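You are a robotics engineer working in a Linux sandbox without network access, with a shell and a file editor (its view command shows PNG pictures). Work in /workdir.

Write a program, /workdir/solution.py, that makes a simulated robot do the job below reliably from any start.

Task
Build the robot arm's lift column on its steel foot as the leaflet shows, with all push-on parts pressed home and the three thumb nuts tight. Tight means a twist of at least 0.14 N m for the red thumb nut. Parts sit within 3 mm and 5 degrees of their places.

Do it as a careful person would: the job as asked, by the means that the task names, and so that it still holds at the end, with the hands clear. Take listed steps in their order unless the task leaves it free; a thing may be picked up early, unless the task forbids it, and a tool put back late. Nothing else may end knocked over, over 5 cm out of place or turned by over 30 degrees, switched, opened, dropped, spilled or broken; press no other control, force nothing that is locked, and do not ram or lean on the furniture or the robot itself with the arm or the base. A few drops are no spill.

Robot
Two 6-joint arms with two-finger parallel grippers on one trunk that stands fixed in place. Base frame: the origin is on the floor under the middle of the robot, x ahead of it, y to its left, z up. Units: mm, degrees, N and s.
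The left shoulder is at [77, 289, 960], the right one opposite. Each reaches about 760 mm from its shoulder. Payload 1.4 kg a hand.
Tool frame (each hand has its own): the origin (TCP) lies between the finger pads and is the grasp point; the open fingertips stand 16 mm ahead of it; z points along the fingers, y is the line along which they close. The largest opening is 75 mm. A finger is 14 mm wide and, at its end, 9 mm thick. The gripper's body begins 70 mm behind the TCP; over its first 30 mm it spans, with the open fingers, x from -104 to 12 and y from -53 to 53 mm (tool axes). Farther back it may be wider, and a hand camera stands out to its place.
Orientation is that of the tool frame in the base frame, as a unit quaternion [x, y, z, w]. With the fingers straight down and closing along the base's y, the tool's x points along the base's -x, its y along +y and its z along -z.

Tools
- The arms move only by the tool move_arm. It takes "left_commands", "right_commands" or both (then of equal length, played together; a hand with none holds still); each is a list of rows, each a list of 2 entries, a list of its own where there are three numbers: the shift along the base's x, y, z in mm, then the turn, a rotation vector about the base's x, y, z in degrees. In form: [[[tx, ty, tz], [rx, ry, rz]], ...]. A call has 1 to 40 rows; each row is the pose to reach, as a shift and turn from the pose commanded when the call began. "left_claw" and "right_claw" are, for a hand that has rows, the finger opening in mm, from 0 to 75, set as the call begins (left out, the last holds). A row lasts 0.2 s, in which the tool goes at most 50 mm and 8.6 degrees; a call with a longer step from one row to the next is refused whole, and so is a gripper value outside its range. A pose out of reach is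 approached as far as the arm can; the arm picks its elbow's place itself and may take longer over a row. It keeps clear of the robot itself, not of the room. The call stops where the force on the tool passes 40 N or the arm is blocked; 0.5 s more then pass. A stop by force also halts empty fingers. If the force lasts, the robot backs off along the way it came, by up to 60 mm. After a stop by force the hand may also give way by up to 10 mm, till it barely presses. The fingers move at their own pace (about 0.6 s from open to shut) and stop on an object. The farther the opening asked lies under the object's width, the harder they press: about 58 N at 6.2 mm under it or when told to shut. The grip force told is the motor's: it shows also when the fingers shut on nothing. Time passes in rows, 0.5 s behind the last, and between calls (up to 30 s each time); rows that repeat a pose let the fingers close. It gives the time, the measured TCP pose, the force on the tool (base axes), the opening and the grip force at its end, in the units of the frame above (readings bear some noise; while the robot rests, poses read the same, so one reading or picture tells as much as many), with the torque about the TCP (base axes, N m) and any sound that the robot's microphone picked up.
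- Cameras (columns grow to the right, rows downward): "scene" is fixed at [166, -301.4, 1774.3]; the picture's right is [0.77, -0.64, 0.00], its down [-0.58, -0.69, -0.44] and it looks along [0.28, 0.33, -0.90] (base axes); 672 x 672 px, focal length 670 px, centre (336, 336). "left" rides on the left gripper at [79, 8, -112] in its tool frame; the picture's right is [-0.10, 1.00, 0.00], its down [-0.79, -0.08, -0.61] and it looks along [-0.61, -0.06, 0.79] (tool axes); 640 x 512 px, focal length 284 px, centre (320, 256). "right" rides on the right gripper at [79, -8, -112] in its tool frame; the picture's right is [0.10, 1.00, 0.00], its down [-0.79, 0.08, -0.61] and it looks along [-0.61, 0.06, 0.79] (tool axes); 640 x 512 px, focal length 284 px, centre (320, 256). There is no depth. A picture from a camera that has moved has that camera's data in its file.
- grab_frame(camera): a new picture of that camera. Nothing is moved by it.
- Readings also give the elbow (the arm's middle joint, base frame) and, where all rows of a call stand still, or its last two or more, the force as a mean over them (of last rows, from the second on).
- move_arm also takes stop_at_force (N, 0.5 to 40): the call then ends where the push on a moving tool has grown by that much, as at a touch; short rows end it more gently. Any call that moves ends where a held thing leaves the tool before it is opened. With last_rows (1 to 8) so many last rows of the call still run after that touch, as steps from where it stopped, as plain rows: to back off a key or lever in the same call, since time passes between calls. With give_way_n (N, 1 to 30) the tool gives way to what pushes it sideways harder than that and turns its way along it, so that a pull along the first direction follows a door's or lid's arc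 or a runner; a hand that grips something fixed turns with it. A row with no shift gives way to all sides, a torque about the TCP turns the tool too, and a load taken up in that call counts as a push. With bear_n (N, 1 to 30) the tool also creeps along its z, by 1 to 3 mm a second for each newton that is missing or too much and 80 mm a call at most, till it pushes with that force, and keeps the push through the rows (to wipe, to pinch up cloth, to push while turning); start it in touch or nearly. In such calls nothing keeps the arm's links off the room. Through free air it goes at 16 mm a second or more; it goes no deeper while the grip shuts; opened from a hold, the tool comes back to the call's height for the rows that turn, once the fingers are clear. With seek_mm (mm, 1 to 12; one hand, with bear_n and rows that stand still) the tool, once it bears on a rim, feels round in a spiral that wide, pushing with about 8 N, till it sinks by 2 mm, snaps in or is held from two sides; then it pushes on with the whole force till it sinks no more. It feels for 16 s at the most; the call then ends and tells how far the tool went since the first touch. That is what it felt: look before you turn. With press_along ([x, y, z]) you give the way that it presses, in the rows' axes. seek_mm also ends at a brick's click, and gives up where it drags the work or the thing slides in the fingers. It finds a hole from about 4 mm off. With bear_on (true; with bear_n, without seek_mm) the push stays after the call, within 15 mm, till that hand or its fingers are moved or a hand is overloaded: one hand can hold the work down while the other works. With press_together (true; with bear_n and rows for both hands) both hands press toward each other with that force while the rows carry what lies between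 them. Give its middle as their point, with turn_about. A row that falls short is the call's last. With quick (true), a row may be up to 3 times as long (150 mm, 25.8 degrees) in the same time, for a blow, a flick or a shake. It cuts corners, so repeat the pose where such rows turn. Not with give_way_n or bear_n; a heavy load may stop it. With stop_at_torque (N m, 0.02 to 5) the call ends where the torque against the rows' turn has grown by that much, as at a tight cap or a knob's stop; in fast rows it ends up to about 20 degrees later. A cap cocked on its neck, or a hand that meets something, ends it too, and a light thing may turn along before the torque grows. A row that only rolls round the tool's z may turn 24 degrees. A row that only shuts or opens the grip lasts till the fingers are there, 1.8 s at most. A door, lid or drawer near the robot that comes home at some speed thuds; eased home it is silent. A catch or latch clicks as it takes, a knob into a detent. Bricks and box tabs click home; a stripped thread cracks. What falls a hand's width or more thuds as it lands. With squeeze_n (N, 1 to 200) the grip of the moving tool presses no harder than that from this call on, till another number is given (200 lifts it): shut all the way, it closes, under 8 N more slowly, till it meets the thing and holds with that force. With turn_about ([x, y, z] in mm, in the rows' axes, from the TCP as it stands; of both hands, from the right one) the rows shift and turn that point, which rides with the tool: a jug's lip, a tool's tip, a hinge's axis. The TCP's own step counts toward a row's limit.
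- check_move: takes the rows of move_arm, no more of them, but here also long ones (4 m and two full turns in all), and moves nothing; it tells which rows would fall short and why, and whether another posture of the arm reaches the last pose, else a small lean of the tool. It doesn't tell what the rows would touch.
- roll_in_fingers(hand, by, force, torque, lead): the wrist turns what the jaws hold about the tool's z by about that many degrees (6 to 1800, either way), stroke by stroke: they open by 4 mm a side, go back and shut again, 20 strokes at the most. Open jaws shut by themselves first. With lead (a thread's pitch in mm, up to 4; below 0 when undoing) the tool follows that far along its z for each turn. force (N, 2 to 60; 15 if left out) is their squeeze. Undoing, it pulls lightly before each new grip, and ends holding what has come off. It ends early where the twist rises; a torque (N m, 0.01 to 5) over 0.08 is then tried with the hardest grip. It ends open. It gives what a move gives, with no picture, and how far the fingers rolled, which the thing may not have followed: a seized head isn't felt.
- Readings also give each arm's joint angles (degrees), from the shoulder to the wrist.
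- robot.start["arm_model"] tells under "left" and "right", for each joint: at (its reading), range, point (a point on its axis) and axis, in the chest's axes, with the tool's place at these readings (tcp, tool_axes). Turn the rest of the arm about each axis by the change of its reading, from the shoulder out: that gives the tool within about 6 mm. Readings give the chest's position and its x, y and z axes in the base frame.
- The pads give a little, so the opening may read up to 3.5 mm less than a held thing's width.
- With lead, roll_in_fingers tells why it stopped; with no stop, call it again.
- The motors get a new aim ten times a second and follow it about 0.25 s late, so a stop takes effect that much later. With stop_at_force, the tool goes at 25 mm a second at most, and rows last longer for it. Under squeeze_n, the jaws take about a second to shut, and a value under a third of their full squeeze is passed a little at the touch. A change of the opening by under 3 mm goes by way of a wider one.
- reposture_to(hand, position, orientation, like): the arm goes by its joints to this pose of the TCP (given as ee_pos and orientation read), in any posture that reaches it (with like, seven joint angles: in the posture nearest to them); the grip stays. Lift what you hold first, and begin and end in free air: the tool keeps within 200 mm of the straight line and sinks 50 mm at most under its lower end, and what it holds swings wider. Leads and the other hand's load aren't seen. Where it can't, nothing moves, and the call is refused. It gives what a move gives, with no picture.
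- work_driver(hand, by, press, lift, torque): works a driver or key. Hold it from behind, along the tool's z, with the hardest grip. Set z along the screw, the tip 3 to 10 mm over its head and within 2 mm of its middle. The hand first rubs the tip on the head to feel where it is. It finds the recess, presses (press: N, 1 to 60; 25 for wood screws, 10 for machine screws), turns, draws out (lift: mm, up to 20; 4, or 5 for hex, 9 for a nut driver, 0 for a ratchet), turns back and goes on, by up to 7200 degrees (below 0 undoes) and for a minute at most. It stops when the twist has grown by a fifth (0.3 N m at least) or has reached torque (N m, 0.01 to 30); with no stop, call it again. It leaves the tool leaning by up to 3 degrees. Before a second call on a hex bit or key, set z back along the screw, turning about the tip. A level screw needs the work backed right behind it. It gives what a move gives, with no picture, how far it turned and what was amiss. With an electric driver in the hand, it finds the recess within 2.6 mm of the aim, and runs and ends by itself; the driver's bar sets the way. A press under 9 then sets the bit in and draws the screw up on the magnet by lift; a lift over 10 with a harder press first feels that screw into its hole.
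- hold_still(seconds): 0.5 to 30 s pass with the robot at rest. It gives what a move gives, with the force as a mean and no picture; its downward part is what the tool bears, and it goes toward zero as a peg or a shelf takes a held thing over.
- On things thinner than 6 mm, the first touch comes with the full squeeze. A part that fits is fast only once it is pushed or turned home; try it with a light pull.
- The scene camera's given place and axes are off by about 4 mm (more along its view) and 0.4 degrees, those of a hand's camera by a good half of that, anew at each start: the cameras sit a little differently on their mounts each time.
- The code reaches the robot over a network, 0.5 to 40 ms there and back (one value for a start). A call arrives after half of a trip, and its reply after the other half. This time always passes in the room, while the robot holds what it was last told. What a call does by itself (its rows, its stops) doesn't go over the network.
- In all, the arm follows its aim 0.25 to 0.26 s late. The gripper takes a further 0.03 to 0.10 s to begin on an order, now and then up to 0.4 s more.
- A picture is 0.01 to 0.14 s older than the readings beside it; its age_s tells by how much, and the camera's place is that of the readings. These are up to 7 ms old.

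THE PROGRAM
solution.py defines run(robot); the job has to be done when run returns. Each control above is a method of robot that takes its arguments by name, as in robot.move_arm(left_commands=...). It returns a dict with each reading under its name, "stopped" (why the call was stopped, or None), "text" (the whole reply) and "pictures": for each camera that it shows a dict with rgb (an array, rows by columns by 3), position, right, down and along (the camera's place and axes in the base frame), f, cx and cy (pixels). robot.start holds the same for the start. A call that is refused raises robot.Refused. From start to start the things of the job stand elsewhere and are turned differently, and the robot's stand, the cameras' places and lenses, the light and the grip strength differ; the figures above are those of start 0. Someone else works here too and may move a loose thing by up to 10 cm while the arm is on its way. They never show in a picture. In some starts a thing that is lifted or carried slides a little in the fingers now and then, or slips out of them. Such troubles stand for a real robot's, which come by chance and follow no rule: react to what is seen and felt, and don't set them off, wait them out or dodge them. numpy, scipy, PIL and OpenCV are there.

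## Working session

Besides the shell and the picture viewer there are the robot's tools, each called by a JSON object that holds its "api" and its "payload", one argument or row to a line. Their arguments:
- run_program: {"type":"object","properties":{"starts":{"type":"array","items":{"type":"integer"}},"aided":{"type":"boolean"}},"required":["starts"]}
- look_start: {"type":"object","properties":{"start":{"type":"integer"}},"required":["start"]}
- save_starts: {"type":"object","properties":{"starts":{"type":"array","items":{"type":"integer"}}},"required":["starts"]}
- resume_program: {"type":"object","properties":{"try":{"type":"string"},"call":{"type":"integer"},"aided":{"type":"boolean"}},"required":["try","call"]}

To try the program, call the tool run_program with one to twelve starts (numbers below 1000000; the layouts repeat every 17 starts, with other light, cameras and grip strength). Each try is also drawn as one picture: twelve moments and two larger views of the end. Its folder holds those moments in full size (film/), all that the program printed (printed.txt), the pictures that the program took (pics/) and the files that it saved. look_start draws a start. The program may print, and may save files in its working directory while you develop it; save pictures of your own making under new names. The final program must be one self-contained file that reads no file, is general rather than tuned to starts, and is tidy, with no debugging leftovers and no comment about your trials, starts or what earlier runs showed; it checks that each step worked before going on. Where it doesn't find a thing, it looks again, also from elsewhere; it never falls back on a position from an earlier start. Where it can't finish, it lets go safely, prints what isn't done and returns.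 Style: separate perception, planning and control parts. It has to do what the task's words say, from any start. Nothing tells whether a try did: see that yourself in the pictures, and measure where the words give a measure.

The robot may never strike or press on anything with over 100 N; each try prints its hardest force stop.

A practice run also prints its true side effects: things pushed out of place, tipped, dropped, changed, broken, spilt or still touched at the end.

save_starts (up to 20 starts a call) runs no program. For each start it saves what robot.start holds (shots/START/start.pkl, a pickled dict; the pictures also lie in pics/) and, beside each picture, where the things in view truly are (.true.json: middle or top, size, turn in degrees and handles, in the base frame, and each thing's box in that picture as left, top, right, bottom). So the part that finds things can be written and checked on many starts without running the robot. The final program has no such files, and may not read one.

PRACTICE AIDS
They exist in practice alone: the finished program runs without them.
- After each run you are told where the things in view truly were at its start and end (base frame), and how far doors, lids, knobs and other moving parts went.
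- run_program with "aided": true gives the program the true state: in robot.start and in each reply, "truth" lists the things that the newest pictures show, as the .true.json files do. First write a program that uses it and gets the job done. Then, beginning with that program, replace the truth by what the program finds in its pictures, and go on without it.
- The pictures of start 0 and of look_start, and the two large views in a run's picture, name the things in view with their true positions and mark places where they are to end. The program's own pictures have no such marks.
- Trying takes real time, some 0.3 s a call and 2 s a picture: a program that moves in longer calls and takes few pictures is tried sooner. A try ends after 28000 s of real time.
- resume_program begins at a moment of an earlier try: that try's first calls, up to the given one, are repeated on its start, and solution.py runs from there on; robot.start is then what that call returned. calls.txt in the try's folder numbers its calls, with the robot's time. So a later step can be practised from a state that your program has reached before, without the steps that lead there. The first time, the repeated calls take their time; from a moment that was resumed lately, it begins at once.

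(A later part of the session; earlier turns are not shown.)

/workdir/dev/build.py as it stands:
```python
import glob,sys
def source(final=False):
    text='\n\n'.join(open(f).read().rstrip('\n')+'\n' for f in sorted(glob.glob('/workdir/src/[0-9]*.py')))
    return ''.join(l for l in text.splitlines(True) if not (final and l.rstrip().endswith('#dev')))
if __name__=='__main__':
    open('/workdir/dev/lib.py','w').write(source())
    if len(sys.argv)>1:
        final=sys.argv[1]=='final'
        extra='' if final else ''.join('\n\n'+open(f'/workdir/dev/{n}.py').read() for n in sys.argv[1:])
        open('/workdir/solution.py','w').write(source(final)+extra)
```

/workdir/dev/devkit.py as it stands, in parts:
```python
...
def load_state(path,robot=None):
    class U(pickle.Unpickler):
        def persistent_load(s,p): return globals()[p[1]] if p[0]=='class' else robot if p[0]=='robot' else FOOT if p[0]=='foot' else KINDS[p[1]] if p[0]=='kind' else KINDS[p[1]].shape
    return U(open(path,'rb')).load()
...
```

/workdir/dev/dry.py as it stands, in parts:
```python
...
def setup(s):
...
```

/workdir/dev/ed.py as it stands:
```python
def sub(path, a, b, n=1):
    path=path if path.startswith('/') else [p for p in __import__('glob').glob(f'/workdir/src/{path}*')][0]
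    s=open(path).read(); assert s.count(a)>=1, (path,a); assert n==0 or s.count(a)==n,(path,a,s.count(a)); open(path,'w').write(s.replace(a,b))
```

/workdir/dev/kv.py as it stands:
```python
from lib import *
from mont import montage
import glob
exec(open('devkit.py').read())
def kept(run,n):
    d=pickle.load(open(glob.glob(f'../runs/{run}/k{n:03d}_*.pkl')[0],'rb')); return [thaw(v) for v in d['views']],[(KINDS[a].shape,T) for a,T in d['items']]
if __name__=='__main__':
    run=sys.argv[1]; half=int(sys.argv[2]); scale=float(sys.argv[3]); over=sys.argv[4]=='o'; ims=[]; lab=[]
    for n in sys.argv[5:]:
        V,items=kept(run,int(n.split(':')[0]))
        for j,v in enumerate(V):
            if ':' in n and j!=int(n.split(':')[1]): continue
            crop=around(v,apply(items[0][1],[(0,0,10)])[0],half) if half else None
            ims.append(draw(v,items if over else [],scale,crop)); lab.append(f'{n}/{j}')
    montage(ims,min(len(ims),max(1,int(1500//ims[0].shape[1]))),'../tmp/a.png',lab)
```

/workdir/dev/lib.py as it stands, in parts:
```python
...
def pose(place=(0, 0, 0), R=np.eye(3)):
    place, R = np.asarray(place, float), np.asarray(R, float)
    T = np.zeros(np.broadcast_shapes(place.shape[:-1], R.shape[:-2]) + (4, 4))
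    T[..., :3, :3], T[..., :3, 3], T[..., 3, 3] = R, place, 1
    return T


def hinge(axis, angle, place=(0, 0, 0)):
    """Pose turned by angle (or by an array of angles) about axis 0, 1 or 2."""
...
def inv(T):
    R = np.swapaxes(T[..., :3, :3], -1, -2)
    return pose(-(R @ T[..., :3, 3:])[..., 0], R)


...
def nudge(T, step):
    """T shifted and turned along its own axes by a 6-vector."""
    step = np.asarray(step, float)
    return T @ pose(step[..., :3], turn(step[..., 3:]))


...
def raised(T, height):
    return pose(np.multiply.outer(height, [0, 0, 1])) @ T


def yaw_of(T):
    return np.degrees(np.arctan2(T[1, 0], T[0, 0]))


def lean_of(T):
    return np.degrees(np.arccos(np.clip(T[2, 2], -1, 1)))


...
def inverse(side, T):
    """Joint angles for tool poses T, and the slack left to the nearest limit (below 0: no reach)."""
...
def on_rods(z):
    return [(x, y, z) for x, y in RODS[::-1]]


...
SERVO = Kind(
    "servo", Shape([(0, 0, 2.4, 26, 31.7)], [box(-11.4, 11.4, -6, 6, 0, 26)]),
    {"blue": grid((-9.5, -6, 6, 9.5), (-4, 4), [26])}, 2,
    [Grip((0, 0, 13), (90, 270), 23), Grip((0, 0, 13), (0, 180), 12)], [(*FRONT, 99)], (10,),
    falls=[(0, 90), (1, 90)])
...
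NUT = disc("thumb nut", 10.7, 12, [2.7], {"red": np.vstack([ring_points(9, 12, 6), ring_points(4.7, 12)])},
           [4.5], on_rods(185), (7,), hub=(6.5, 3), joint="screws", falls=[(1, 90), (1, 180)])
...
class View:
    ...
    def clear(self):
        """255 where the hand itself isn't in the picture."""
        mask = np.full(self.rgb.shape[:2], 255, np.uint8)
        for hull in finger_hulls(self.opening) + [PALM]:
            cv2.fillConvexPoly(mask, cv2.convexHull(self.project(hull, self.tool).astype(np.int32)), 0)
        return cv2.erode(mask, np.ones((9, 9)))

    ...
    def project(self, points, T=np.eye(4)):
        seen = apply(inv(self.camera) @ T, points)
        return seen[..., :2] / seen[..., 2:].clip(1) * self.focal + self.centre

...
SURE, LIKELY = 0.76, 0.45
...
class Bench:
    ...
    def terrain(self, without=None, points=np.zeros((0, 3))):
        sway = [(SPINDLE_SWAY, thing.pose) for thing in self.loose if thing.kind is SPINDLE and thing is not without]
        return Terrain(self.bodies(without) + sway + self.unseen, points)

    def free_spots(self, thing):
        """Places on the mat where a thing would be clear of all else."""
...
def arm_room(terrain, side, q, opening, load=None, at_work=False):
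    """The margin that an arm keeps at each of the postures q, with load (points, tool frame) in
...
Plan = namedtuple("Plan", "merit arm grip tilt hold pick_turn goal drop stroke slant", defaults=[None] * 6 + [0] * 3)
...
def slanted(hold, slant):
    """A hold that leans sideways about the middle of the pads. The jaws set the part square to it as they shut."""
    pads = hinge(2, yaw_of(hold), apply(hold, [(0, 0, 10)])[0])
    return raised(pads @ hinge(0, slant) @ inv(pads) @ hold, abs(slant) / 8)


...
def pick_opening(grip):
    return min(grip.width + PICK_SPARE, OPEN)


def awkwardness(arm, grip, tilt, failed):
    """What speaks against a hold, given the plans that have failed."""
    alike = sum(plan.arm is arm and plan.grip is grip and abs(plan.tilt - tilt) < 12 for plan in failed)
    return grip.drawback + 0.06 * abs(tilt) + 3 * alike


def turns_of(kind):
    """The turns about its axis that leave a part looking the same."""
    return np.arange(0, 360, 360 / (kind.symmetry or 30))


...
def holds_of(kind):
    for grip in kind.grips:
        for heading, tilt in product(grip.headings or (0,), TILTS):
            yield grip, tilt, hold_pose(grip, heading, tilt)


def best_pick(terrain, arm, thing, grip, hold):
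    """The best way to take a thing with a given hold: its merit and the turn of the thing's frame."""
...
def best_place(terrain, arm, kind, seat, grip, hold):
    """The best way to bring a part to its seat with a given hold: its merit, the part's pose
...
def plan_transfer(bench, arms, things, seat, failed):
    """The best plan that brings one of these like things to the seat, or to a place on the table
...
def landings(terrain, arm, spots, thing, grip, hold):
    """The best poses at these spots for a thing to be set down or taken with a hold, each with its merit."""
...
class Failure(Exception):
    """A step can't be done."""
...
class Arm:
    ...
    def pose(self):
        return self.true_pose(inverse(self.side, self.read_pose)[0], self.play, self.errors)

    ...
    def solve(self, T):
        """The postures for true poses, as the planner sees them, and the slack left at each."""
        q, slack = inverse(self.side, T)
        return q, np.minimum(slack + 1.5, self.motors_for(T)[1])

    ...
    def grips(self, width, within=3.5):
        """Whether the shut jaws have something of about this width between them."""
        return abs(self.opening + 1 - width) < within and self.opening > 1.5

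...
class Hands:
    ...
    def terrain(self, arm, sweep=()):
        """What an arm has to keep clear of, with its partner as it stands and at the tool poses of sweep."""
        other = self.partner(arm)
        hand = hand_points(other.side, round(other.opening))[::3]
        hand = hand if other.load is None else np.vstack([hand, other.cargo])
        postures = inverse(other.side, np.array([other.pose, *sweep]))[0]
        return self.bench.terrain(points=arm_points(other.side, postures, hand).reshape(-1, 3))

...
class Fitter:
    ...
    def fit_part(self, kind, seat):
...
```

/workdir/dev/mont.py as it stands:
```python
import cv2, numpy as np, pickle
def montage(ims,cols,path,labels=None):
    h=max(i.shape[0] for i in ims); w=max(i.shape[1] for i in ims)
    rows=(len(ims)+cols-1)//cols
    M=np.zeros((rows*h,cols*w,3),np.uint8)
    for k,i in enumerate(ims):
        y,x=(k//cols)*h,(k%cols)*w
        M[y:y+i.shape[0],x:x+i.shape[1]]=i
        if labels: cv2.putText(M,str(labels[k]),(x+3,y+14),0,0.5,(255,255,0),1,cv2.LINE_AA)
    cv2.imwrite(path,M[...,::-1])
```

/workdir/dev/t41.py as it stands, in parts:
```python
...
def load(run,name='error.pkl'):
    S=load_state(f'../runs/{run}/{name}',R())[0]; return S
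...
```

```bash
cd /workdir/dev; cat > t64.py <<'E'
from kv import *
from scipy.optimize import least_squares
S,n=load_state('../runs/032_start102/error3.pkl')
b=S.bench
V,items=kept('032_start102',24); v=V[0]
P=np.array([[601,-44,885],[601,-44,768],[528,8.7,934],[528,8.7,908+8],[528,8.7,817],[660,224,746]]); U=np.array([(487,295),(497,45),(855,430),(842,352),(775,25),(742,265)])/1.5
C=v.camera.copy()
def r(x):
    v.camera=nudge(C,x); return (v.project(P)-U).ravel()
s=least_squares(r,np.zeros(6)); print(s.x,s.fun); T=nudge(C,s.x); print(T); tool=T@inv(C)@v.tool; print(tool, inverse(-1,tool)[0], inverse(-1,v.tool)[0])
for k in (22,23):
    V,items=kept('032_start102',k); print(V[0].side, inverse(-1,V[0].tool)[0])
E
python t64.py; grep -n "pick fit" ../runs/03[01]*/log.txt | awk '{print $0}' | grep -v "0\.[5-9]" | head
```

```text
[ 0.23 11.35  1.18 -3.05 -0.64  0.05] [-2.86 -0.13  0.29 -1.65  1.81  0.01 -0.6  -1.46  0.03  3.84  1.46 -1.94]
[[  -0.47    0.23    0.85  486.76]
 [   0.88    0.18    0.43 -101.69]
 [  -0.05    0.95   -0.29  955.04]
 [   0.      0.      0.      1.  ]]
[[ -0.75  -0.4    0.53 604.42]
 [ -0.32   0.92   0.23 -43.15]
 [ -0.58   0.    -0.81 910.64]
 [  0.     0.     0.     1.  ]] [25.42 60.28 34.13 50.07 -1.06 -1.85] [25.37 61.92 33.72 51.92 -0.78 -1.43]
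-1 [  4.86  38.81  94.71  46.22 -10.66 -88.91]
-1 [  7.13  42.02  95.61  42.45 -15.86 -91.47]
../runs/030_start71/log.txt:33:  pick fit 0.00 [-5.5 -8.8 -2.1 0.0 0.0 0.0]
../runs/030_start71/log.txt:37:  pick fit 0.00 [-5.7 -8.7 -2.1 0.0 0.0 0.0]
../runs/030_start71/log.txt:41:  pick fit 0.00 [-5.6 -8.8 -2.1 0.0 0.0 0.0]
../runs/030_start74/log.txt:241:  pick fit 0.49 [-0.2 0.4 0.4 -0.0 0.0 0.0]
../runs/030_start78/log.txt:6:  pick fit 0.00 [6.6 6.7 4.8 0.0 -0.0 5.9]
../runs/030_start79/log.txt:224:  pick fit 0.09 [-5.8 3.2 -1.3 -0.1 -0.0 -0.0]
../runs/030_start81/log.txt:193:  pick fit 0.00 [5.6 4.9 6.9 0.0 0.0 0.0]
../runs/031_start84/log.txt:214:  pick fit 0.07 [2.8 7.4 7.4 -0.1 0.0 -0.0]
../runs/031_start88/log.txt:321:  pick fit 0.00 [2.8 -6.6 2.5 -0.0 -0.0 -0.0]
```

```bash
cd /workdir/dev; ls ../runs/032_start10[16]/error*; cat > t64.py <<'E'
from lib import *
exec(open('devkit.py').read())
for p,kind in [('032_start101/error3.pkl',SERVO),('032_start106/error1.pkl',NUT)]:
    S,n=load_state('../runs/'+p); b=S.bench
    for t in b.loose:
        if t.kind.part is kind and t.kind is not kind:
            print(t.kind.name,t.pose[:3,3],yaw_of(t.pose),lean_of(t.pose),[(g.point,g.headings,g.width) for g in t.kind.grips])
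            print([(x.kind.name,(x.pose[:2,3]-t.pose[:2,3]).round()) for x in b.loose if x is not t and np.linalg.norm(x.pose[:2,3]-t.pose[:2,3])<80], b.mat)
            ter=b.terrain(t)
            for arm in S.hands.arms:
                for grip,tilt,hold in holds_of(t.kind):
                    if tilt in(-30,-15,0,24,45):
                        T=t.pose@hold; q,sl=arm.solve(raised(T,np.array([0,15,40.])))
                        if sl.min()>-20: print(arm.name,round(yaw_of(T)),tilt,sl.round(),arm_room(ter,arm.side,q,pick_opening(grip),at_work=True),round(best_place(ter,arm,t.kind,np.eye(4),grip,hold)[0]))
E
python t64.py
```

```text
../runs/032_start101/error1.pkl
../runs/032_start101/error3.pkl
../runs/032_start106/error1.pkl
../runs/032_start106/error2.pkl
fallen servo 0 90 [ 517.27 -339.45  741.64] -60.65137143761526 1.8448881743757943 [((np.float64(0.0), np.float64(9.0), np.float64(2.000000000000001)), (90, 270), 23)]
[('bump stop', array([ 19., -21.])), ('bump stop', array([-58.,  19.])), ('pinion', array([ 3., 34.]))] [[ 256. -366.]
 [ 798.  280.]]
right -151 0 [31. 29. 24.] [-1 18 24] 56
right -150 24 [61. 61. 61.] [-1 24 24] 71
right -149 45 [46. 46. 46.] [-1 -1 18] 83
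fallen thumb nut 1 90 [ 475.1  -215.35  742.14] 128.97149307567292 1.651680530366411 [((np.float64(-3.5), np.float64(2.220446049250313e-16), np.float64(6.494402500314566)), (0, 180), 21.4)]
[('servo', array([10., 10.])), ('thumb nut', array([-49.,  54.])), ('thumb nut', array([-34.,   9.])), ('ball bearing', array([-70., -36.]))] [[ 206.   -368.  ]
 [ 742.56  280.  ]]
left 129 45 [20. 20. 18.] [-1 -1  4] 83
right -51 -30 [17. 17. 17.] [-1 -1  6] 88
right -51 -15 [13. 13. 13.] [-1 -1 24] 79
right -51 0 [8. 8. 8.] [-1 -1 24] 70
right -51 24 [-3. -3. -3.] [-1 -1 24] 55
right -51 45 [-17. -17. -17.] [-1 -1 13] 43
right 129 -30 [7. 5. 2.] [-1 -1 13] 38
right 129 -15 [26. 24. 20.] [-1 -1 13] 47
right 129 0 [41. 39. 35.] [-1 -1 24] 56
right 129 24 [51. 51. 51.] [-1 -1 13] 71
right 129 45 [32. 32. 32.] [-1 -1 -1] 83
```

```bash
cd /workdir/dev; cp -r ../src ../tmp/src_032; cat > e3.py <<'E'
from ed import sub
sub('30',"on_rods(93), (99, 82, 16), falls=[(1, 71)])","on_rods(93), (99, 82, 16), falls=[(1, 90), (1, 71)])")
# relays are counted by the fitter
sub('43',"    relays: int = 0\n","")
sub('55',"def plan_transfer(bench, arms, things, seat, failed):","def plan_transfer(bench, arms, things, seat, failed, relays):")
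sub('55',"RELAY_COST * (1 + 3 * thing.relays)","RELAY_COST * (1 + 3 * relays)")
sub('55',"""    from where a second plan can. Returns the plan, the thing and whether it leads to the seat.
    The hand takes a thing aslant only where there is no other way.\"\"\"""","""    from where a second plan can. Returns the plan, the thing and whether it leads to the seat.
    The hand takes a thing aslant, or makes a second relay, only where that gains much.\"\"\"""")
sub('55','''def plan_relay(bench, arms, thing, places, failed, slant):
    """A plan that sets a thing down where one of the plans in places can take it, or None."""
    kind, terrain, spots = thing.kind, bench.terrain(without=thing), bench.free_spots(thing)
    picks = []
    for arm, (grip, tilt, hold) in product(arms, holds_of(kind)):
        merit, pick_turn = best_pick(terrain, arm, thing, grip, slanted(hold, slant))
        if merit > 0:
            picks.append(Plan(merit - awkwardness(arm, grip, tilt, failed), arm, grip, tilt, hold, pick_turn, slant=slant))
    picks.sort(key=lambda plan: -plan.merit)
    turns, best = hinge(2, turns_of(kind)), None
''','''def plan_picks(terrain, arms, thing, failed, slant=0):
    """The plans for taking a thing, the best first."""
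    picks = []
    for arm, (grip, tilt, hold) in product(arms, holds_of(thing.kind)):
        merit, pick_turn = best_pick(terrain, arm, thing, grip, slanted(hold, slant))
        if merit > 0:
            picks.append(Plan(merit - awkwardness(arm, grip, tilt, failed), arm, grip, tilt, hold, pick_turn, slant=slant))
    return sorted(picks, key=lambda plan: -plan.merit)


def plan_clearing(bench, arms, wanted, failed):
    """A plan that moves a loose part from beside a wanted thing to a free place, and that part; or two times None."""
    def distance(places):
        return np.linalg.norm(places - wanted.pose[:3, 3], axis=-1)

    for thing in sorted(bench.loose, key=lambda thing: distance(thing.pose[:3, 3]) - thing.kind.radius):
        if thing is not wanted and not thing.kind.rest and distance(thing.pose[:3, 3]) < thing.kind.radius + 50:
            terrain, spots = bench.terrain(without=thing), bench.free_spots(thing)
            spots = spots[distance(spots) > thing.kind.radius + 80]
            for plan in plan_picks(terrain, arms, thing, failed)[:10]:
                for spot, _ in landings(terrain, plan.arm, spots, thing, plan.grip, plan.hold):
                    return plan._replace(goal=spot), thing
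    return None, None


def plan_relay(bench, arms, thing, places, failed, slant):
    """A plan that sets a thing down where one of the plans in places can take it, or None."""
    terrain, spots = bench.terrain(without=thing), bench.free_spots(thing)
    picks, turns, best = plan_picks(terrain, arms, thing, failed, slant), hinge(2, turns_of(thing.kind)), None
''')
sub('88',"""        self.last_seen.append(thing.pose)
        raise""","""        self.last_seen.append(thing.pose)
        self.dropped |= thing.kind is not thing.kind.part
        raise""")
sub('88',", relays=thing.relays)",")")
sub('88',", relays=load.thing.relays + 1)",")")
sub('88',"bench, failed, reason = self.bench, [], None","bench, arms, failed, relays, reason = self.bench, self.hands.arms, [], 0, None")
sub('88',"""                plan, thing, direct = plan_transfer(bench, self.hands.arms, things, bench.foot @ pose(seat), failed)
                if not thing:
""","""                plan, thing, direct = plan_transfer(bench, arms, things, bench.foot @ pose(seat), failed, relays)
                relays += not direct
                if not thing:
                    (plan, thing), direct = plan_clearing(bench, arms, things[0], failed), False
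                if not thing:
""")
# the width that the jaws have found
sub('70','''        self.load = load if self.grips(load.grip.width) else None
        return''','''        kind, width = load.thing.kind, load.grip.width
        self.load = load if self.grips(width, 3.5 if kind is kind.part else 0.2 * width + 9) else None
        load.width = self.opening + 1
        return''')
sub('70',"not self.grips(self.load.grip.width, 6)","not self.grips(self.load.width, 6)")
sub('70','''    """What a hand holds: the thing as it lay, the grip, and the thing's pose in the tool frame,
    as it was gripped and as it was last seen."""''','''    """What a hand holds: the thing as it lay, the grip, the thing's pose in the tool frame as it
    was gripped and as it was last seen, and its width as the jaws have found it."""''')
sub('70',"    place: np.ndarray\n","    place: np.ndarray\n    width: float = 0\n")
sub('80',"((0, 0.72), (45, 0.62), (-45, 0.55), (0, 0.5))","((0, 0.72), (45, 0.62), (-45, 0.55), (0, LIKELY if hints else 0.5))")
sub('80',"            if attempt > bool(hints):\n","            if attempt > bool(hints) + any(thing.quality > 0.55 for thing in doubtful if hints):\n")
E
python e3.py; grep -n "relays\|plan_transfer" dry.py dry_more.py exp14.py; cat dry.py; cat dry_more.py | head -50
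```

```text
import lib,sys
from lib import *
src=open('devkit.py').read(); exec(src,lib.__dict__); from lib import *
verbose='-v' in sys.argv; notes=[]
class Fake:
    Refused=ValueError
    def __init__(s,start):
        s.start=start; s.r={k:v for k,v in start.items() if k not in('pictures','truth')}; s.r['stopped']=None; s.n=0; s.width=0; s.all=[]; s.truth=[]; s.rows=0; s.clock=0
        s.cmd={h:pose(start[h+'_ee_pos'],Rotation.from_quat(start[h+'_orientation']).as_matrix()) for h in SIDES}
    def move_arm(s,**k):
        s.n+=1
        for h in SIDES:
            if h+'_commands' in k:
                R=np.array([[[0]*3]*2]+k[h+'_commands'],float); s.rows+=len(R)+1.5
                assert np.linalg.norm(np.diff(R[:,0],axis=0),axis=1).max()<=50,'long row'
                M=turn(R[:,1]); d=turn_vector(M[1:]@M[:-1].transpose(0,2,1)); assert np.linalg.norm(d,axis=1).max()<=(25 if k.get('quick') else 8.6),'wide row'
                T=s.cmd[h]; s.cmd[h]=T=pose(T[:3,3]+R[-1,0],M[-1]@T[:3,:3])
                s.r[h+'_ee_pos']=T[:3,3]; s.r[h+'_orientation']=Rotation.from_matrix(T[:3,:3]).as_quat()
                if h+'_claw' in k: s.r[h+'_grip_width']=k[h+'_claw'] or s.width
        return dict(s.r,stopped='torque' if 'stop_at_torque' in k else None)
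def log(*a,end=''):
    if verbose: print(*map(fmt,a))
    if a[0]=='vantage' and a[1]<0.12: notes.append(f'v{a[1]:.2f}')
    if a[0]=='plan': notes.append(('' if a[1] else 'R')+f'{a[2][0]}{a[6]}'+(f' m{a[4]:.0f}' if a[4]<20 and a[1] else '')+(f' d{a[11]}' if a[11] else '')+(' SHAFT' if a[9]==4.6 else '')+(f' s{a[13]:.0f}' if a[13] else ''))
    if a[0]=='plan' and a[15]: notes.append(f'slant{a[15]}')
    if a[0]=='TROUBLE': notes.append(f'TR {a[1][8:40]} {a[2][14:]}')
lib.log=log; lib.keep=lib.tell=lambda *a:0
Insertion.sense=lambda s,h:s.arm.pose@s.load.place; Insertion.inspect=lambda s:(0,1); Insertion.off=np.array([0,0,0,0,0,2.]); Insertion.views=lambda s,h:[Fake2(s.arm.pose)]; Fake2=namedtuple('V','tool')
Arm.look=lambda s:None; Fitter.look_closely=lambda s,a,t,T,r:Fit(T,1,1,0)
ScrewOn.passes=lambda s,g:(s.swing(-s.plan.stroke,3,step=8),True)[1]
Scout.gather=Scout.follow_foot=ScrewOn.centre=lambda *a,**k:None
PushOn.press=lambda s:setattr(s.arm,'sounds','snap')
pick0=Fitter.pick
def pick(s,plan,thing): plan.arm.robot.width=plan.grip.width-1; return pick0(s,plan,thing)
Fitter.pick=pick
def setup(s):
    if isinstance(s,str):
        d=pickle.load(open(f'../shots/0/start.pkl','rb')); R=Fake(d); S=load_state('../runs/'+s,R)[0]; H=S.hands; b=H.bench; H.ways_in=getattr(H,"ways_in",{})
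        for a in H.arms: a.load=None; T=tool_at((270,470*a.side,1020),39*a.side,10); R.cmd[a.name]=a.aim=T; a.let_go(OPEN)
        for t in b.loose: t.seen=[]
        b.fixtures[0]=(LEAFLET,b.fixtures[0][1])
        return R,H,Fitter(H,S)
    d=pickle.load(open(f'../shots/{s}/start.pkl','rb')); R=Fake(d); arms=[Arm(R,h) for h in SIDES]
    b=truth_bench(sum((json.load(open(f'../shots/{s}/pics/000_{c}.true.json'))['things'] for c in('scene','left','right')),[]))
    rng=np.random.default_rng(s)
    for k in ORDER:
        while sum(t.kind is k for t in b.loose)<len(k.seats):
            t=Thing(k,pose((*b.foot[:2,3],TABLE))); sp=b.free_spots(t); sp=sp[(sp[:,0]>240)&(sp[:,0]<b.mat[1,0]-150)]; t.pose=pose(sp[rng.integers(len(sp))]); b.loose.append(t)
    H=Hands(arms,b); return R,H,Fitter(H,Scout(H))
if __name__=='__main__':
  lo,hi=map(int,sys.argv[1].split('-'))
  for s in [int(a) if a.isdigit() else a for a in sys.argv[2:] if a!='-v']:
    R,H,F=setup(s); b=H.bench; t0=time.process_time(); print('S',s,end=': ')
    for i,(kind,seat) in enumerate([(k,x) for k in ORDER for x in k.seats][:hi]):
        notes.clear(); n=len(b.built)
        try:
            if i>=lo: F.fit_part(kind,seat)
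        except (Trouble,Failure,AssertionError) as e:
            notes.append(f'ERR {e} @'+'>'.join(f.f_code.co_name for f,_ in traceback.walk_tb(e.__traceback__))[18:])
            frames=[f for f,_ in traceback.walk_tb(e.__traceback__)]
            for a in H.arms: a.load=None; T=tool_at((270,470*a.side,1020),39*a.side,10); R.cmd[a.name]=a.aim=T; a.let_go(OPEN)
        if len(b.built)==n:
            b.built.append((kind.shape,pose(seat))); same=[t for t in b.loose if t.kind is kind]
            if len(same)>len(kind.seats)-1-kind.seats.index(seat): b.loose.remove(same[0])
        if i>=lo: print(kind.name.split()[-1][:4],*notes,end='; ',flush=True)
    print('| calls',R.n,'t',round(R.rows*0.2),'cpu',round(time.process_time()-t0),flush=True)
```

```bash
cd /workdir/dev; python build.py; cat > t64.py <<'E'
from dry import *
for p,kind in [('032_start101/error3.pkl',SERVO),('032_start106/error1.pkl',NUT)]:
    R,H,F=setup(p); b=H.bench
    b.loose=[t for t in b.loose if t.kind is not kind]
    F.stock=lambda k,c:[t for t in b.loose if t.kind.part is k] or (_ for _ in ()).throw(Failure('gone'))
    notes.clear()
    try: F.fit_part(kind,kind.seats[0])
    except Failure as e: print(e)
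    print(notes)
E
(python t64.py &  python dry.py 0-19 031_start92/state0.pkl; wait) 2>&1 | cut -c1-600
```

```text
gone
['Rr0', 'Rr8', 'Rr8']
gone
['Rr16', 'Rr16']
S 031_start92/state0.pkl: moto Rl24 r60; swit r32; coup r-15; spin r32; stop l32 d75; stop r-21; stop l-26; carr l-10 d45; bear r45; bear r32; bear r56; serv r45; pini r0; plat Rl8 l-18; bear r24 d3; nut l39 s96; nut r39 s132; nut Rl-26 l24 s132; whee r51; | calls 515 t 1215 cpu 84
```

```bash
cd /workdir/dev; echo '{"steps":[0,19]}' > cfg.json; python build.py devkit exp11
```

```text
(no output)
```

{"api": "run_program", "payload": {
  "starts": [91,109,110,94,95,98],
  "aided": true
}}

```text
start 91: the program ran to its end; ended at 1419 s after 720 calls; force stops 0; side effects: none; picture: runs/033_start91/film.png
truly, at the start (base frame, mm): column foot middle [405.0, 110.0, 838.0], turned -90.0 degrees; stepper motor middle [526.0, 45.0, 772.0], turned 130.0 degrees; orange carriage middle [419.0, 304.0, 751.0], turned -91.0 degrees; blue micro servo middle [412.0, -222.0, 758.0], turned 137.0 degrees; white top plate middle [567.0, 273.0, 749.0], turned -92.0 degrees; red-sealed ball bearing middle [425.0, -33.0, 746.0], turned 57.0 degrees; black bump stop middle [585.0, -91.0, 750.0], turned 135.0 degrees; flanged rod bearing middle [727.0, -213.0, 760.0], turned -154.0 degrees; black bump stop middle [351.0, -51.0, 750.0], turned 5.0 degrees; flanged rod bearing middle [557.0, 140.0, 760.0], turned 21.0 degrees; black bump stop middle [355.0, -216.0, 750.0], turned -174.0 degrees; flanged rod bearing middle [481.0, -80.0, 760.0], turned -145.0 degrees; blue shaft coupler middle [511.0, -216.0, 754.0], turned 33.0 degrees; threaded spindle middle [593.0, 5.0, 815.0],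 turned -90.0 degrees; limit switch module middle [510.0, -169.0, 755.0], turned 142.0 degrees; yellow pinion middle [558.0, -209.0, 749.0], turned -162.0 degrees
truly, at the end (base frame, mm): column foot middle [406.0, 111.0, 838.0], turned -89.0 degrees; stepper motor middle [397.0, 112.0, 780.0], turned -89.0 degrees; orange carriage middle [408.0, 111.0, 842.0], turned -90.0 degrees; blue micro servo middle [349.0, 112.0, 857.0], turned 90.0 degrees; white top plate middle [430.0, 111.0, 924.0], turned -90.0 degrees; red-sealed ball bearing middle [401.0, 111.0, 931.0], turned 129.0 degrees; black bump stop middle [401.0, 169.0, 825.0], turned 118.0 degrees; flanged rod bearing middle [400.0, 169.0, 853.0], turned -160.0 degrees; flanged rod bearing middle [401.0, 53.0, 853.0], turned 88.0 degrees; black bump stop middle [401.0, 53.0, 825.0], turned -120.0 degrees; flanged rod bearing middle [459.0, 112.0, 853.0], turned -113.0 degrees; blue shaft coupler middle [400.0, 112.0, 810.0], turned -122.0 degrees; threaded spindle middle [400.0, 112.0, 881.0], turned -95.0 degrees; limit switch module middle [349.0, 111.0, 811.0], turned 91.0 degrees; yellow pinion middle [349.0, 112.0, 875.0], turned -167.0 degrees; purple hand wheel middle [400.0, 112.0, 952.0], turned 120.0 degrees

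start 109: the program ran to its end; ended at 1556 s after 841 calls; force stops 0; side effects: none; picture: runs/033_start109/film.png
truly, at the start (base frame, mm): column foot middle [467.0, 21.0, 838.0], turned -94.0 degrees; stepper motor middle [597.0, 87.0, 772.0], turned 73.0 degrees; orange carriage middle [373.0, 237.0, 751.0], turned 132.0 degrees; blue micro servo middle [453.0, -122.0, 758.0], turned -34.0 degrees; white top plate middle [555.0, 277.0, 749.0], turned 96.0 degrees; red-sealed ball bearing middle [438.0, -240.0, 746.0], turned -13.0 degrees; black bump stop middle [436.0, -316.0, 750.0], turned -158.0 degrees; flanged rod bearing middle [568.0, -247.0, 760.0], turned 61.0 degrees; black bump stop middle [338.0, -97.0, 750.0], turned 66.0 degrees; flanged rod bearing middle [388.0, -242.0, 760.0], turned 51.0 degrees; black bump stop middle [345.0, 16.0, 750.0], turned -137.0 degrees; flanged rod bearing middle [565.0, -147.0, 760.0], turned -108.0 degrees; blue shaft coupler middle [510.0, -245.0, 754.0], turned -106.0 degrees; threaded spindle middle [593.0, -45.0, 815.0], turned -90.0 degrees; limit switch module middle [355.0, 66.0, 755.0], turned -51.0 degrees; yellow pinion middle [514.0, -113.0, 749.0], turned -55.0 degrees
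truly, at the end (base frame, mm): column foot middle [468.0, 21.0, 838.0], turned -94.0 degrees; stepper motor middle [459.0, 22.0, 780.0], turned -94.0 degrees; orange carriage middle [470.0, 21.0, 842.0], turned -93.0 degrees; blue micro servo middle [411.0, 25.0, 857.0], turned -93.0 degrees; white top plate middle [492.0, 19.0, 924.0], turned -94.0 degrees; red-sealed ball bearing middle [462.0, 22.0, 931.0], turned 14.0 degrees; black bump stop middle [458.0, -36.0, 825.0], turned 85.0 degrees; flanged rod bearing middle [467.0, 79.0, 853.0], turned 51.0 degrees; flanged rod bearing middle [521.0, 17.0, 853.0], turned 124.0 degrees; black bump stop middle [520.0, 18.0, 825.0], turned -111.0 degrees; flanged rod bearing middle [458.0, -36.0, 853.0], turned -93.0 degrees; threaded spindle middle [462.0, 22.0, 881.0], turned -77.0 degrees; limit switch module middle [411.0, 26.0, 811.0], turned -94.0 degrees; yellow pinion middle [411.0, 25.0, 875.0], turned -42.0 degrees; purple hand wheel middle [462.0, 22.0, 952.0], turned 6.0 degrees; red thumb nut middle [521.0, 17.0, 933.0], turned 159.0 degrees

start 110: the program ran to its end; ended at 982 s after 534 calls; force stops 0; side effects: none; picture: runs/033_start110/film.png
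truly, at the start (base frame, mm): column foot middle [448.0, 60.0, 838.0], turned -90.0 degrees; stepper motor middle [589.0, 143.0, 772.0], turned -88.0 degrees; orange carriage middle [377.0, 274.0, 751.0], turned -26.0 degrees; blue micro servo middle [396.0, -183.0, 758.0], turned 56.0 degrees; white top plate middle [581.0, 292.0, 749.0], turned -84.0 degrees; red-sealed ball bearing middle [451.0, -220.0, 746.0], turned -105.0 degrees; black bump stop middle [334.0, 100.0, 750.0], turned -2.0 degrees; flanged rod bearing middle [615.0, -218.0, 760.0], turned -68.0 degrees; black bump stop middle [356.0, -105.0, 750.0], turned -40.0 degrees; flanged rod bearing middle [543.0, -78.0, 760.0], turned 42.0 degrees; black bump stop middle [466.0, -269.0, 750.0], turned -88.0 degrees; flanged rod bearing middle [416.0, -76.0, 760.0], turned 168.0 degrees; blue shaft coupler middle [598.0, -98.0, 754.0], turned 13.0 degrees; threaded spindle middle [593.0, 5.0, 815.0], turned -90.0 degrees; limit switch module middle [529.0, -136.0, 755.0], turned -14.0 degrees; yellow pinion middle [597.0, -269.0, 748.0], turned -167.0 degrees
truly, at the end (base frame, mm): column foot middle [448.0, 60.0, 838.0], turned -90.0 degrees; stepper motor middle [439.0, 60.0, 780.0], turned -90.0 degrees; orange carriage middle [450.0, 60.0, 842.0], turned -90.0 degrees; blue micro servo middle [391.0, 60.0, 857.0], turned 89.0 degrees; white top plate middle [581.0, 292.0, 749.0], turned -84.0 degrees; red-sealed ball bearing middle [451.0, -220.0, 746.0], turned -105.0 degrees; flanged rod bearing middle [443.0, 2.0, 853.0], turned -47.0 degrees; black bump stop middle [443.0, 2.0, 825.0], turned -45.0 degrees; flanged rod bearing middle [443.0, 118.0, 853.0], turned -87.0 degrees; black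 bump stop middle [443.0, 118.0, 825.0], turned -67.0 degrees; flanged rod bearing middle [501.0, 60.0, 853.0], turned 130.0 degrees; blue shaft coupler middle [443.0, 60.0, 810.0], turned -40.0 degrees; threaded spindle middle [443.0, 60.0, 881.0], turned -82.0 degrees; limit switch module middle [391.0, 60.0, 811.0], turned -88.0 degrees; yellow pinion middle [597.0, -269.0, 748.0], turned -167.0 degrees; purple hand wheel middle [342.0, -224.0, 752.0], turned -152.0 degrees

start 94: the program ran to its end; ended at 1597 s after 743 calls; force stops 0; side effects: none; picture: runs/033_start94/film.png
truly, at the start (base frame, mm): column foot middle [353.0, 175.0, 838.0], turned -89.0 degrees; stepper motor middle [503.0, 236.0, 772.0], turned -97.0 degrees; orange carriage middle [286.0, 376.0, 751.0], turned -110.0 degrees; blue micro servo middle [291.0, 52.0, 758.0], turned -130.0 degrees; white top plate middle [456.0, 364.0, 749.0], turned -100.0 degrees; red-sealed ball bearing middle [482.0, 168.0, 746.0], turned -2.0 degrees; black bump stop middle [253.0, -90.0, 750.0], turned 172.0 degrees; flanged rod bearing middle [617.0, -100.0, 760.0], turned 57.0 degrees; black bump stop middle [384.0, -150.0, 750.0], turned -87.0 degrees; flanged rod bearing middle [397.0, 36.0, 760.0], turned 45.0 degrees; black bump stop middle [310.0, -107.0, 750.0], turned 37.0 degrees; flanged rod bearing middle [240.0, 172.0, 760.0], turned -175.0 degrees; blue shaft coupler middle [432.0, -55.0, 754.0], turned -87.0 degrees; threaded spindle middle [493.0, 105.0, 815.0], turned -90.0 degrees; limit switch module middle [235.0, 123.0, 755.0], turned 144.0 degrees; yellow pinion middle [520.0, -110.0, 749.0], turned 176.0 degrees
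truly, at the end (base frame, mm): column foot middle [353.0, 174.0, 838.0], turned -89.0 degrees; stepper motor middle [344.0, 174.0, 780.0], turned -89.0 degrees; orange carriage middle [354.0, 174.0, 842.0], turned -89.0 degrees; blue micro servo middle [295.0, 172.0, 857.0], turned 91.0 degrees; white top plate middle [376.0, 174.0, 924.0], turned -89.0 degrees; red-sealed ball bearing middle [347.0, 174.0, 931.0], turned 54.0 degrees; black bump stop middle [348.0, 116.0, 825.0], turned -120.0 degrees; flanged rod bearing middle [349.0, 116.0, 853.0], turned 91.0 degrees; flanged rod bearing middle [405.0, 175.0, 853.0], turned 101.0 degrees; flanged rod bearing middle [346.0, 232.0, 853.0], turned -107.0 degrees; blue shaft coupler middle [347.0, 174.0, 810.0], turned 125.0 degrees; threaded spindle middle [347.0, 174.0, 881.0], turned -85.0 degrees; limit switch module middle [296.0, 174.0, 811.0], turned 91.0 degrees; yellow pinion middle [295.0, 172.0, 875.0], turned -140.0 degrees; purple hand wheel middle [347.0, 174.0, 952.0], turned -29.0 degrees; red thumb nut middle [406.0, 175.0, 933.0], turned -173.0 degrees

start 95: the program ran to its end; ended at 1207 s after 739 calls; force stops 0; side effects: none; picture: runs/033_start95/film.png
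truly, at the start (base frame, mm): column foot middle [348.0, 10.0, 838.0], turned -90.0 degrees; stepper motor middle [481.0, 181.0, 772.0], turned -96.0 degrees; orange carriage middle [300.0, 227.0, 751.0], turned -79.0 degrees; blue micro servo middle [468.0, 68.0, 758.0], turned 80.0 degrees; white top plate middle [570.0, 306.0, 749.0], turned 4.0 degrees; red-sealed ball bearing middle [516.0, -95.0, 746.0], turned 104.0 degrees; black bump stop middle [422.0, 180.0, 750.0], turned -178.0 degrees; flanged rod bearing middle [429.0, -126.0, 760.0], turned 47.0 degrees; black bump stop middle [364.0, -120.0, 750.0], turned 176.0 degrees; flanged rod bearing middle [408.0, -196.0, 760.0], turned 87.0 degrees; black bump stop middle [518.0, -296.0, 750.0], turned 144.0 degrees; flanged rod bearing middle [280.0, -229.0, 760.0], turned -116.0 degrees; blue shaft coupler middle [310.0, -154.0, 754.0], turned 158.0 degrees; threaded spindle middle [493.0, -45.0, 815.0], turned -90.0 degrees; limit switch module middle [474.0, -203.0, 755.0], turned -8.0 degrees; yellow pinion middle [239.0, -73.0, 749.0], turned 36.0 degrees
truly, at the end (base frame, mm): column foot middle [348.0, 10.0, 838.0], turned -90.0 degrees; stepper motor middle [339.0, 10.0, 780.0], turned -90.0 degrees; orange carriage middle [350.0, 10.0, 842.0], turned -90.0 degrees; blue micro servo middle [291.0, 10.0, 857.0], turned 91.0 degrees; white top plate middle [372.0, 10.0, 924.0], turned -90.0 degrees; red-sealed ball bearing middle [516.0, -95.0, 746.0], turned 104.0 degrees; black bump stop middle [401.0, 10.0, 825.0], turned -146.0 degrees; flanged rod bearing middle [343.0, -48.0, 853.0], turned 55.0 degrees; black bump stop middle [343.0, -48.0, 825.0], turned 171.0 degrees; flanged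 rod bearing middle [343.0, 68.0, 853.0], turned 92.0 degrees; flanged rod bearing middle [401.0, 10.0, 853.0], turned 155.0 degrees; blue shaft coupler middle [343.0, 10.0, 810.0], turned -62.0 degrees; threaded spindle middle [343.0, 10.0, 881.0], turned -83.0 degrees; limit switch module middle [291.0, 10.0, 812.0], turned 90.0 degrees; yellow pinion middle [291.0, 10.0, 875.0], turned -29.0 degrees; purple hand wheel middle [418.0, -312.0, 752.0], turned 57.0 degrees

start 98: the program ran to its end; ended at 1602 s after 809 calls; force stops 1, the hardest at 50 N; side effects: none; picture: runs/033_start98/film.png
truly, at the start (base frame, mm): column foot middle [350.0, 166.0, 838.0], turned -86.0 degrees; stepper motor middle [480.0, 252.0, 772.0], turned 60.0 degrees; orange carriage middle [269.0, 384.0, 751.0], turned -126.0 degrees; blue micro servo middle [234.0, 107.0, 758.0], turned -85.0 degrees; white top plate middle [470.0, 375.0, 749.0], turned -89.0 degrees; red-sealed ball bearing middle [503.0, 52.0, 746.0], turned -8.0 degrees; black bump stop middle [220.0, 34.0, 750.0], turned -117.0 degrees; flanged rod bearing middle [232.0, 197.0, 760.0], turned 82.0 degrees; black bump stop middle [319.0, 25.0, 750.0], turned 65.0 degrees; flanged rod bearing middle [373.0, -93.0, 760.0], turned 7.0 degrees; black bump stop middle [356.0, -38.0, 750.0], turned 0.0 degrees; flanged rod bearing middle [439.0, 27.0, 760.0], turned 158.0 degrees; blue shaft coupler middle [512.0, -44.0, 754.0], turned -78.0 degrees; threaded spindle middle [493.0, 105.0, 815.0], turned -90.0 degrees; limit switch module middle [412.0, -141.0, 755.0], turned 23.0 degrees; yellow pinion middle [508.0, -168.0, 748.0], turned 50.0 degrees
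truly, at the end (base frame, mm): column foot middle [351.0, 166.0, 838.0], turned -86.0 degrees; stepper motor middle [342.0, 165.0, 780.0], turned -86.0 degrees; orange carriage middle [353.0, 166.0, 842.0], turned -86.0 degrees; blue micro servo middle [294.0, 163.0, 857.0], turned 94.0 degrees; white top plate middle [375.0, 168.0, 924.0], turned -86.0 degrees; red-sealed ball bearing middle [346.0, 165.0, 931.0], turned 73.0 degrees; flanged rod bearing middle [342.0, 224.0, 853.0], turned 102.0 degrees; black bump stop middle [403.0, 169.0, 825.0], turned 99.0 degrees; flanged rod bearing middle [350.0, 108.0, 853.0], turned 1.0 degrees; black bump stop middle [342.0, 224.0, 825.0], turned 82.0 degrees; flanged rod bearing middle [404.0, 170.0, 853.0], turned 10.0 degrees; blue shaft coupler middle [346.0, 166.0, 810.0], turned -43.0 degrees; threaded spindle middle [346.0, 166.0, 881.0], turned -83.0 degrees; limit switch module middle [294.0, 163.0, 811.0], turned 94.0 degrees; yellow pinion middle [294.0, 163.0, 875.0], turned -50.0 degrees; purple hand wheel middle [346.0, 166.0, 952.0], turned 144.0 degrees
```

```bash
cd /workdir/dev; python ov.py 033 | cut -c1-900
```

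```text
## 109 (L7) |0 t169 R |1 * |2 * |3 * |4 |5 |6 |7 <it slipped out of the fingers> |8 |9 |10 |11 |12 <it has been moved> h-1.1/0.49* |13 R |14 |15 p6 TT|16 p6 TT|17 R p6 TTTRUE([58.3 58.1],[0.0 12.0],0,0) |18 * |99 t1556 
## 110 (L8) |0 t78 R h13.6/0.60 |1 * |2 * |3 * |4 |5 h-4.9/0.95 |6 |7 |8 <it slipped out of the fingers> |9 |10 <it isn't where it was> TROUBLE Trouble('the fingers have missed it') fit_part:2503>pick:2440>lose:2395 TRUE([-0.0 0.0],[0.0 36.0],0,180) |11 h-0.7/0.53 |12 <it isn't where it was> 
    ERR Failure("it can't be found") run:2649>fit_part:2495>stock:2476 t 982.2
    
## 91 (L6) |0 t98 R |1 * |2 <it isn't where it was> * |3 * |4 |5 h-4.8/0.93 |6 |7 |8 |9 |10 |11 |12 h-1.2/0.43* |13 |14 |15 p6 TT|16 p6 TT|17 p6 TT|18 * |99 t1419 
## 94 (L9) |0 t150 R CUT( ) <the right arm was stopped: row 26 (row 2> |1 R <there is no free way> R <there is no free way> R <there is no free way> R <there is no free way> R <there is no free way> * |2 <there is no free way> <there is no free way> * |3 <there is no free way> <there is no free way> * |4 |5 <it isn't where it was> h-2.0/0.94 |6 |7 |8 |9 |10 |11 |12 h-1.0/0.45* |13 |14 |15 p5 TT|16 p6 TT|17 p5 TT|18 * |99 t1597 
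## 95 (L10) missed: [('stepper motor', [497.0, 149.0]), ('stepper motor', [511.0, 107.0])] |0 t143 R <it isn't where it was> <there is no free way> |1 <it doesn't find its way in> * |2 * |3 * |4 |5 |6 |7 TRUE([0.6 0.0],[0.0 18.0],-3,0) |8 |9 |10 |11 R |12 h-1.3/0.47* |13 |14 
    ERR Failure('it is out of reach') run:2649>fit_part:2501 t 1205.8
    
## 98 (L13) |0 t165 R |1 * |2 * |3 * |4 |5 h1.5/0.83 |6 |7 CUT((right hand): the force on the) |8 |9 |10 |11 R |12 <it slipped out of the fingers> <it has been moved> h-1.4/0.82* |13 |14 |15 p6 TT|16 p6 TT|17 p5 TT|18 * |99 t1602 
```

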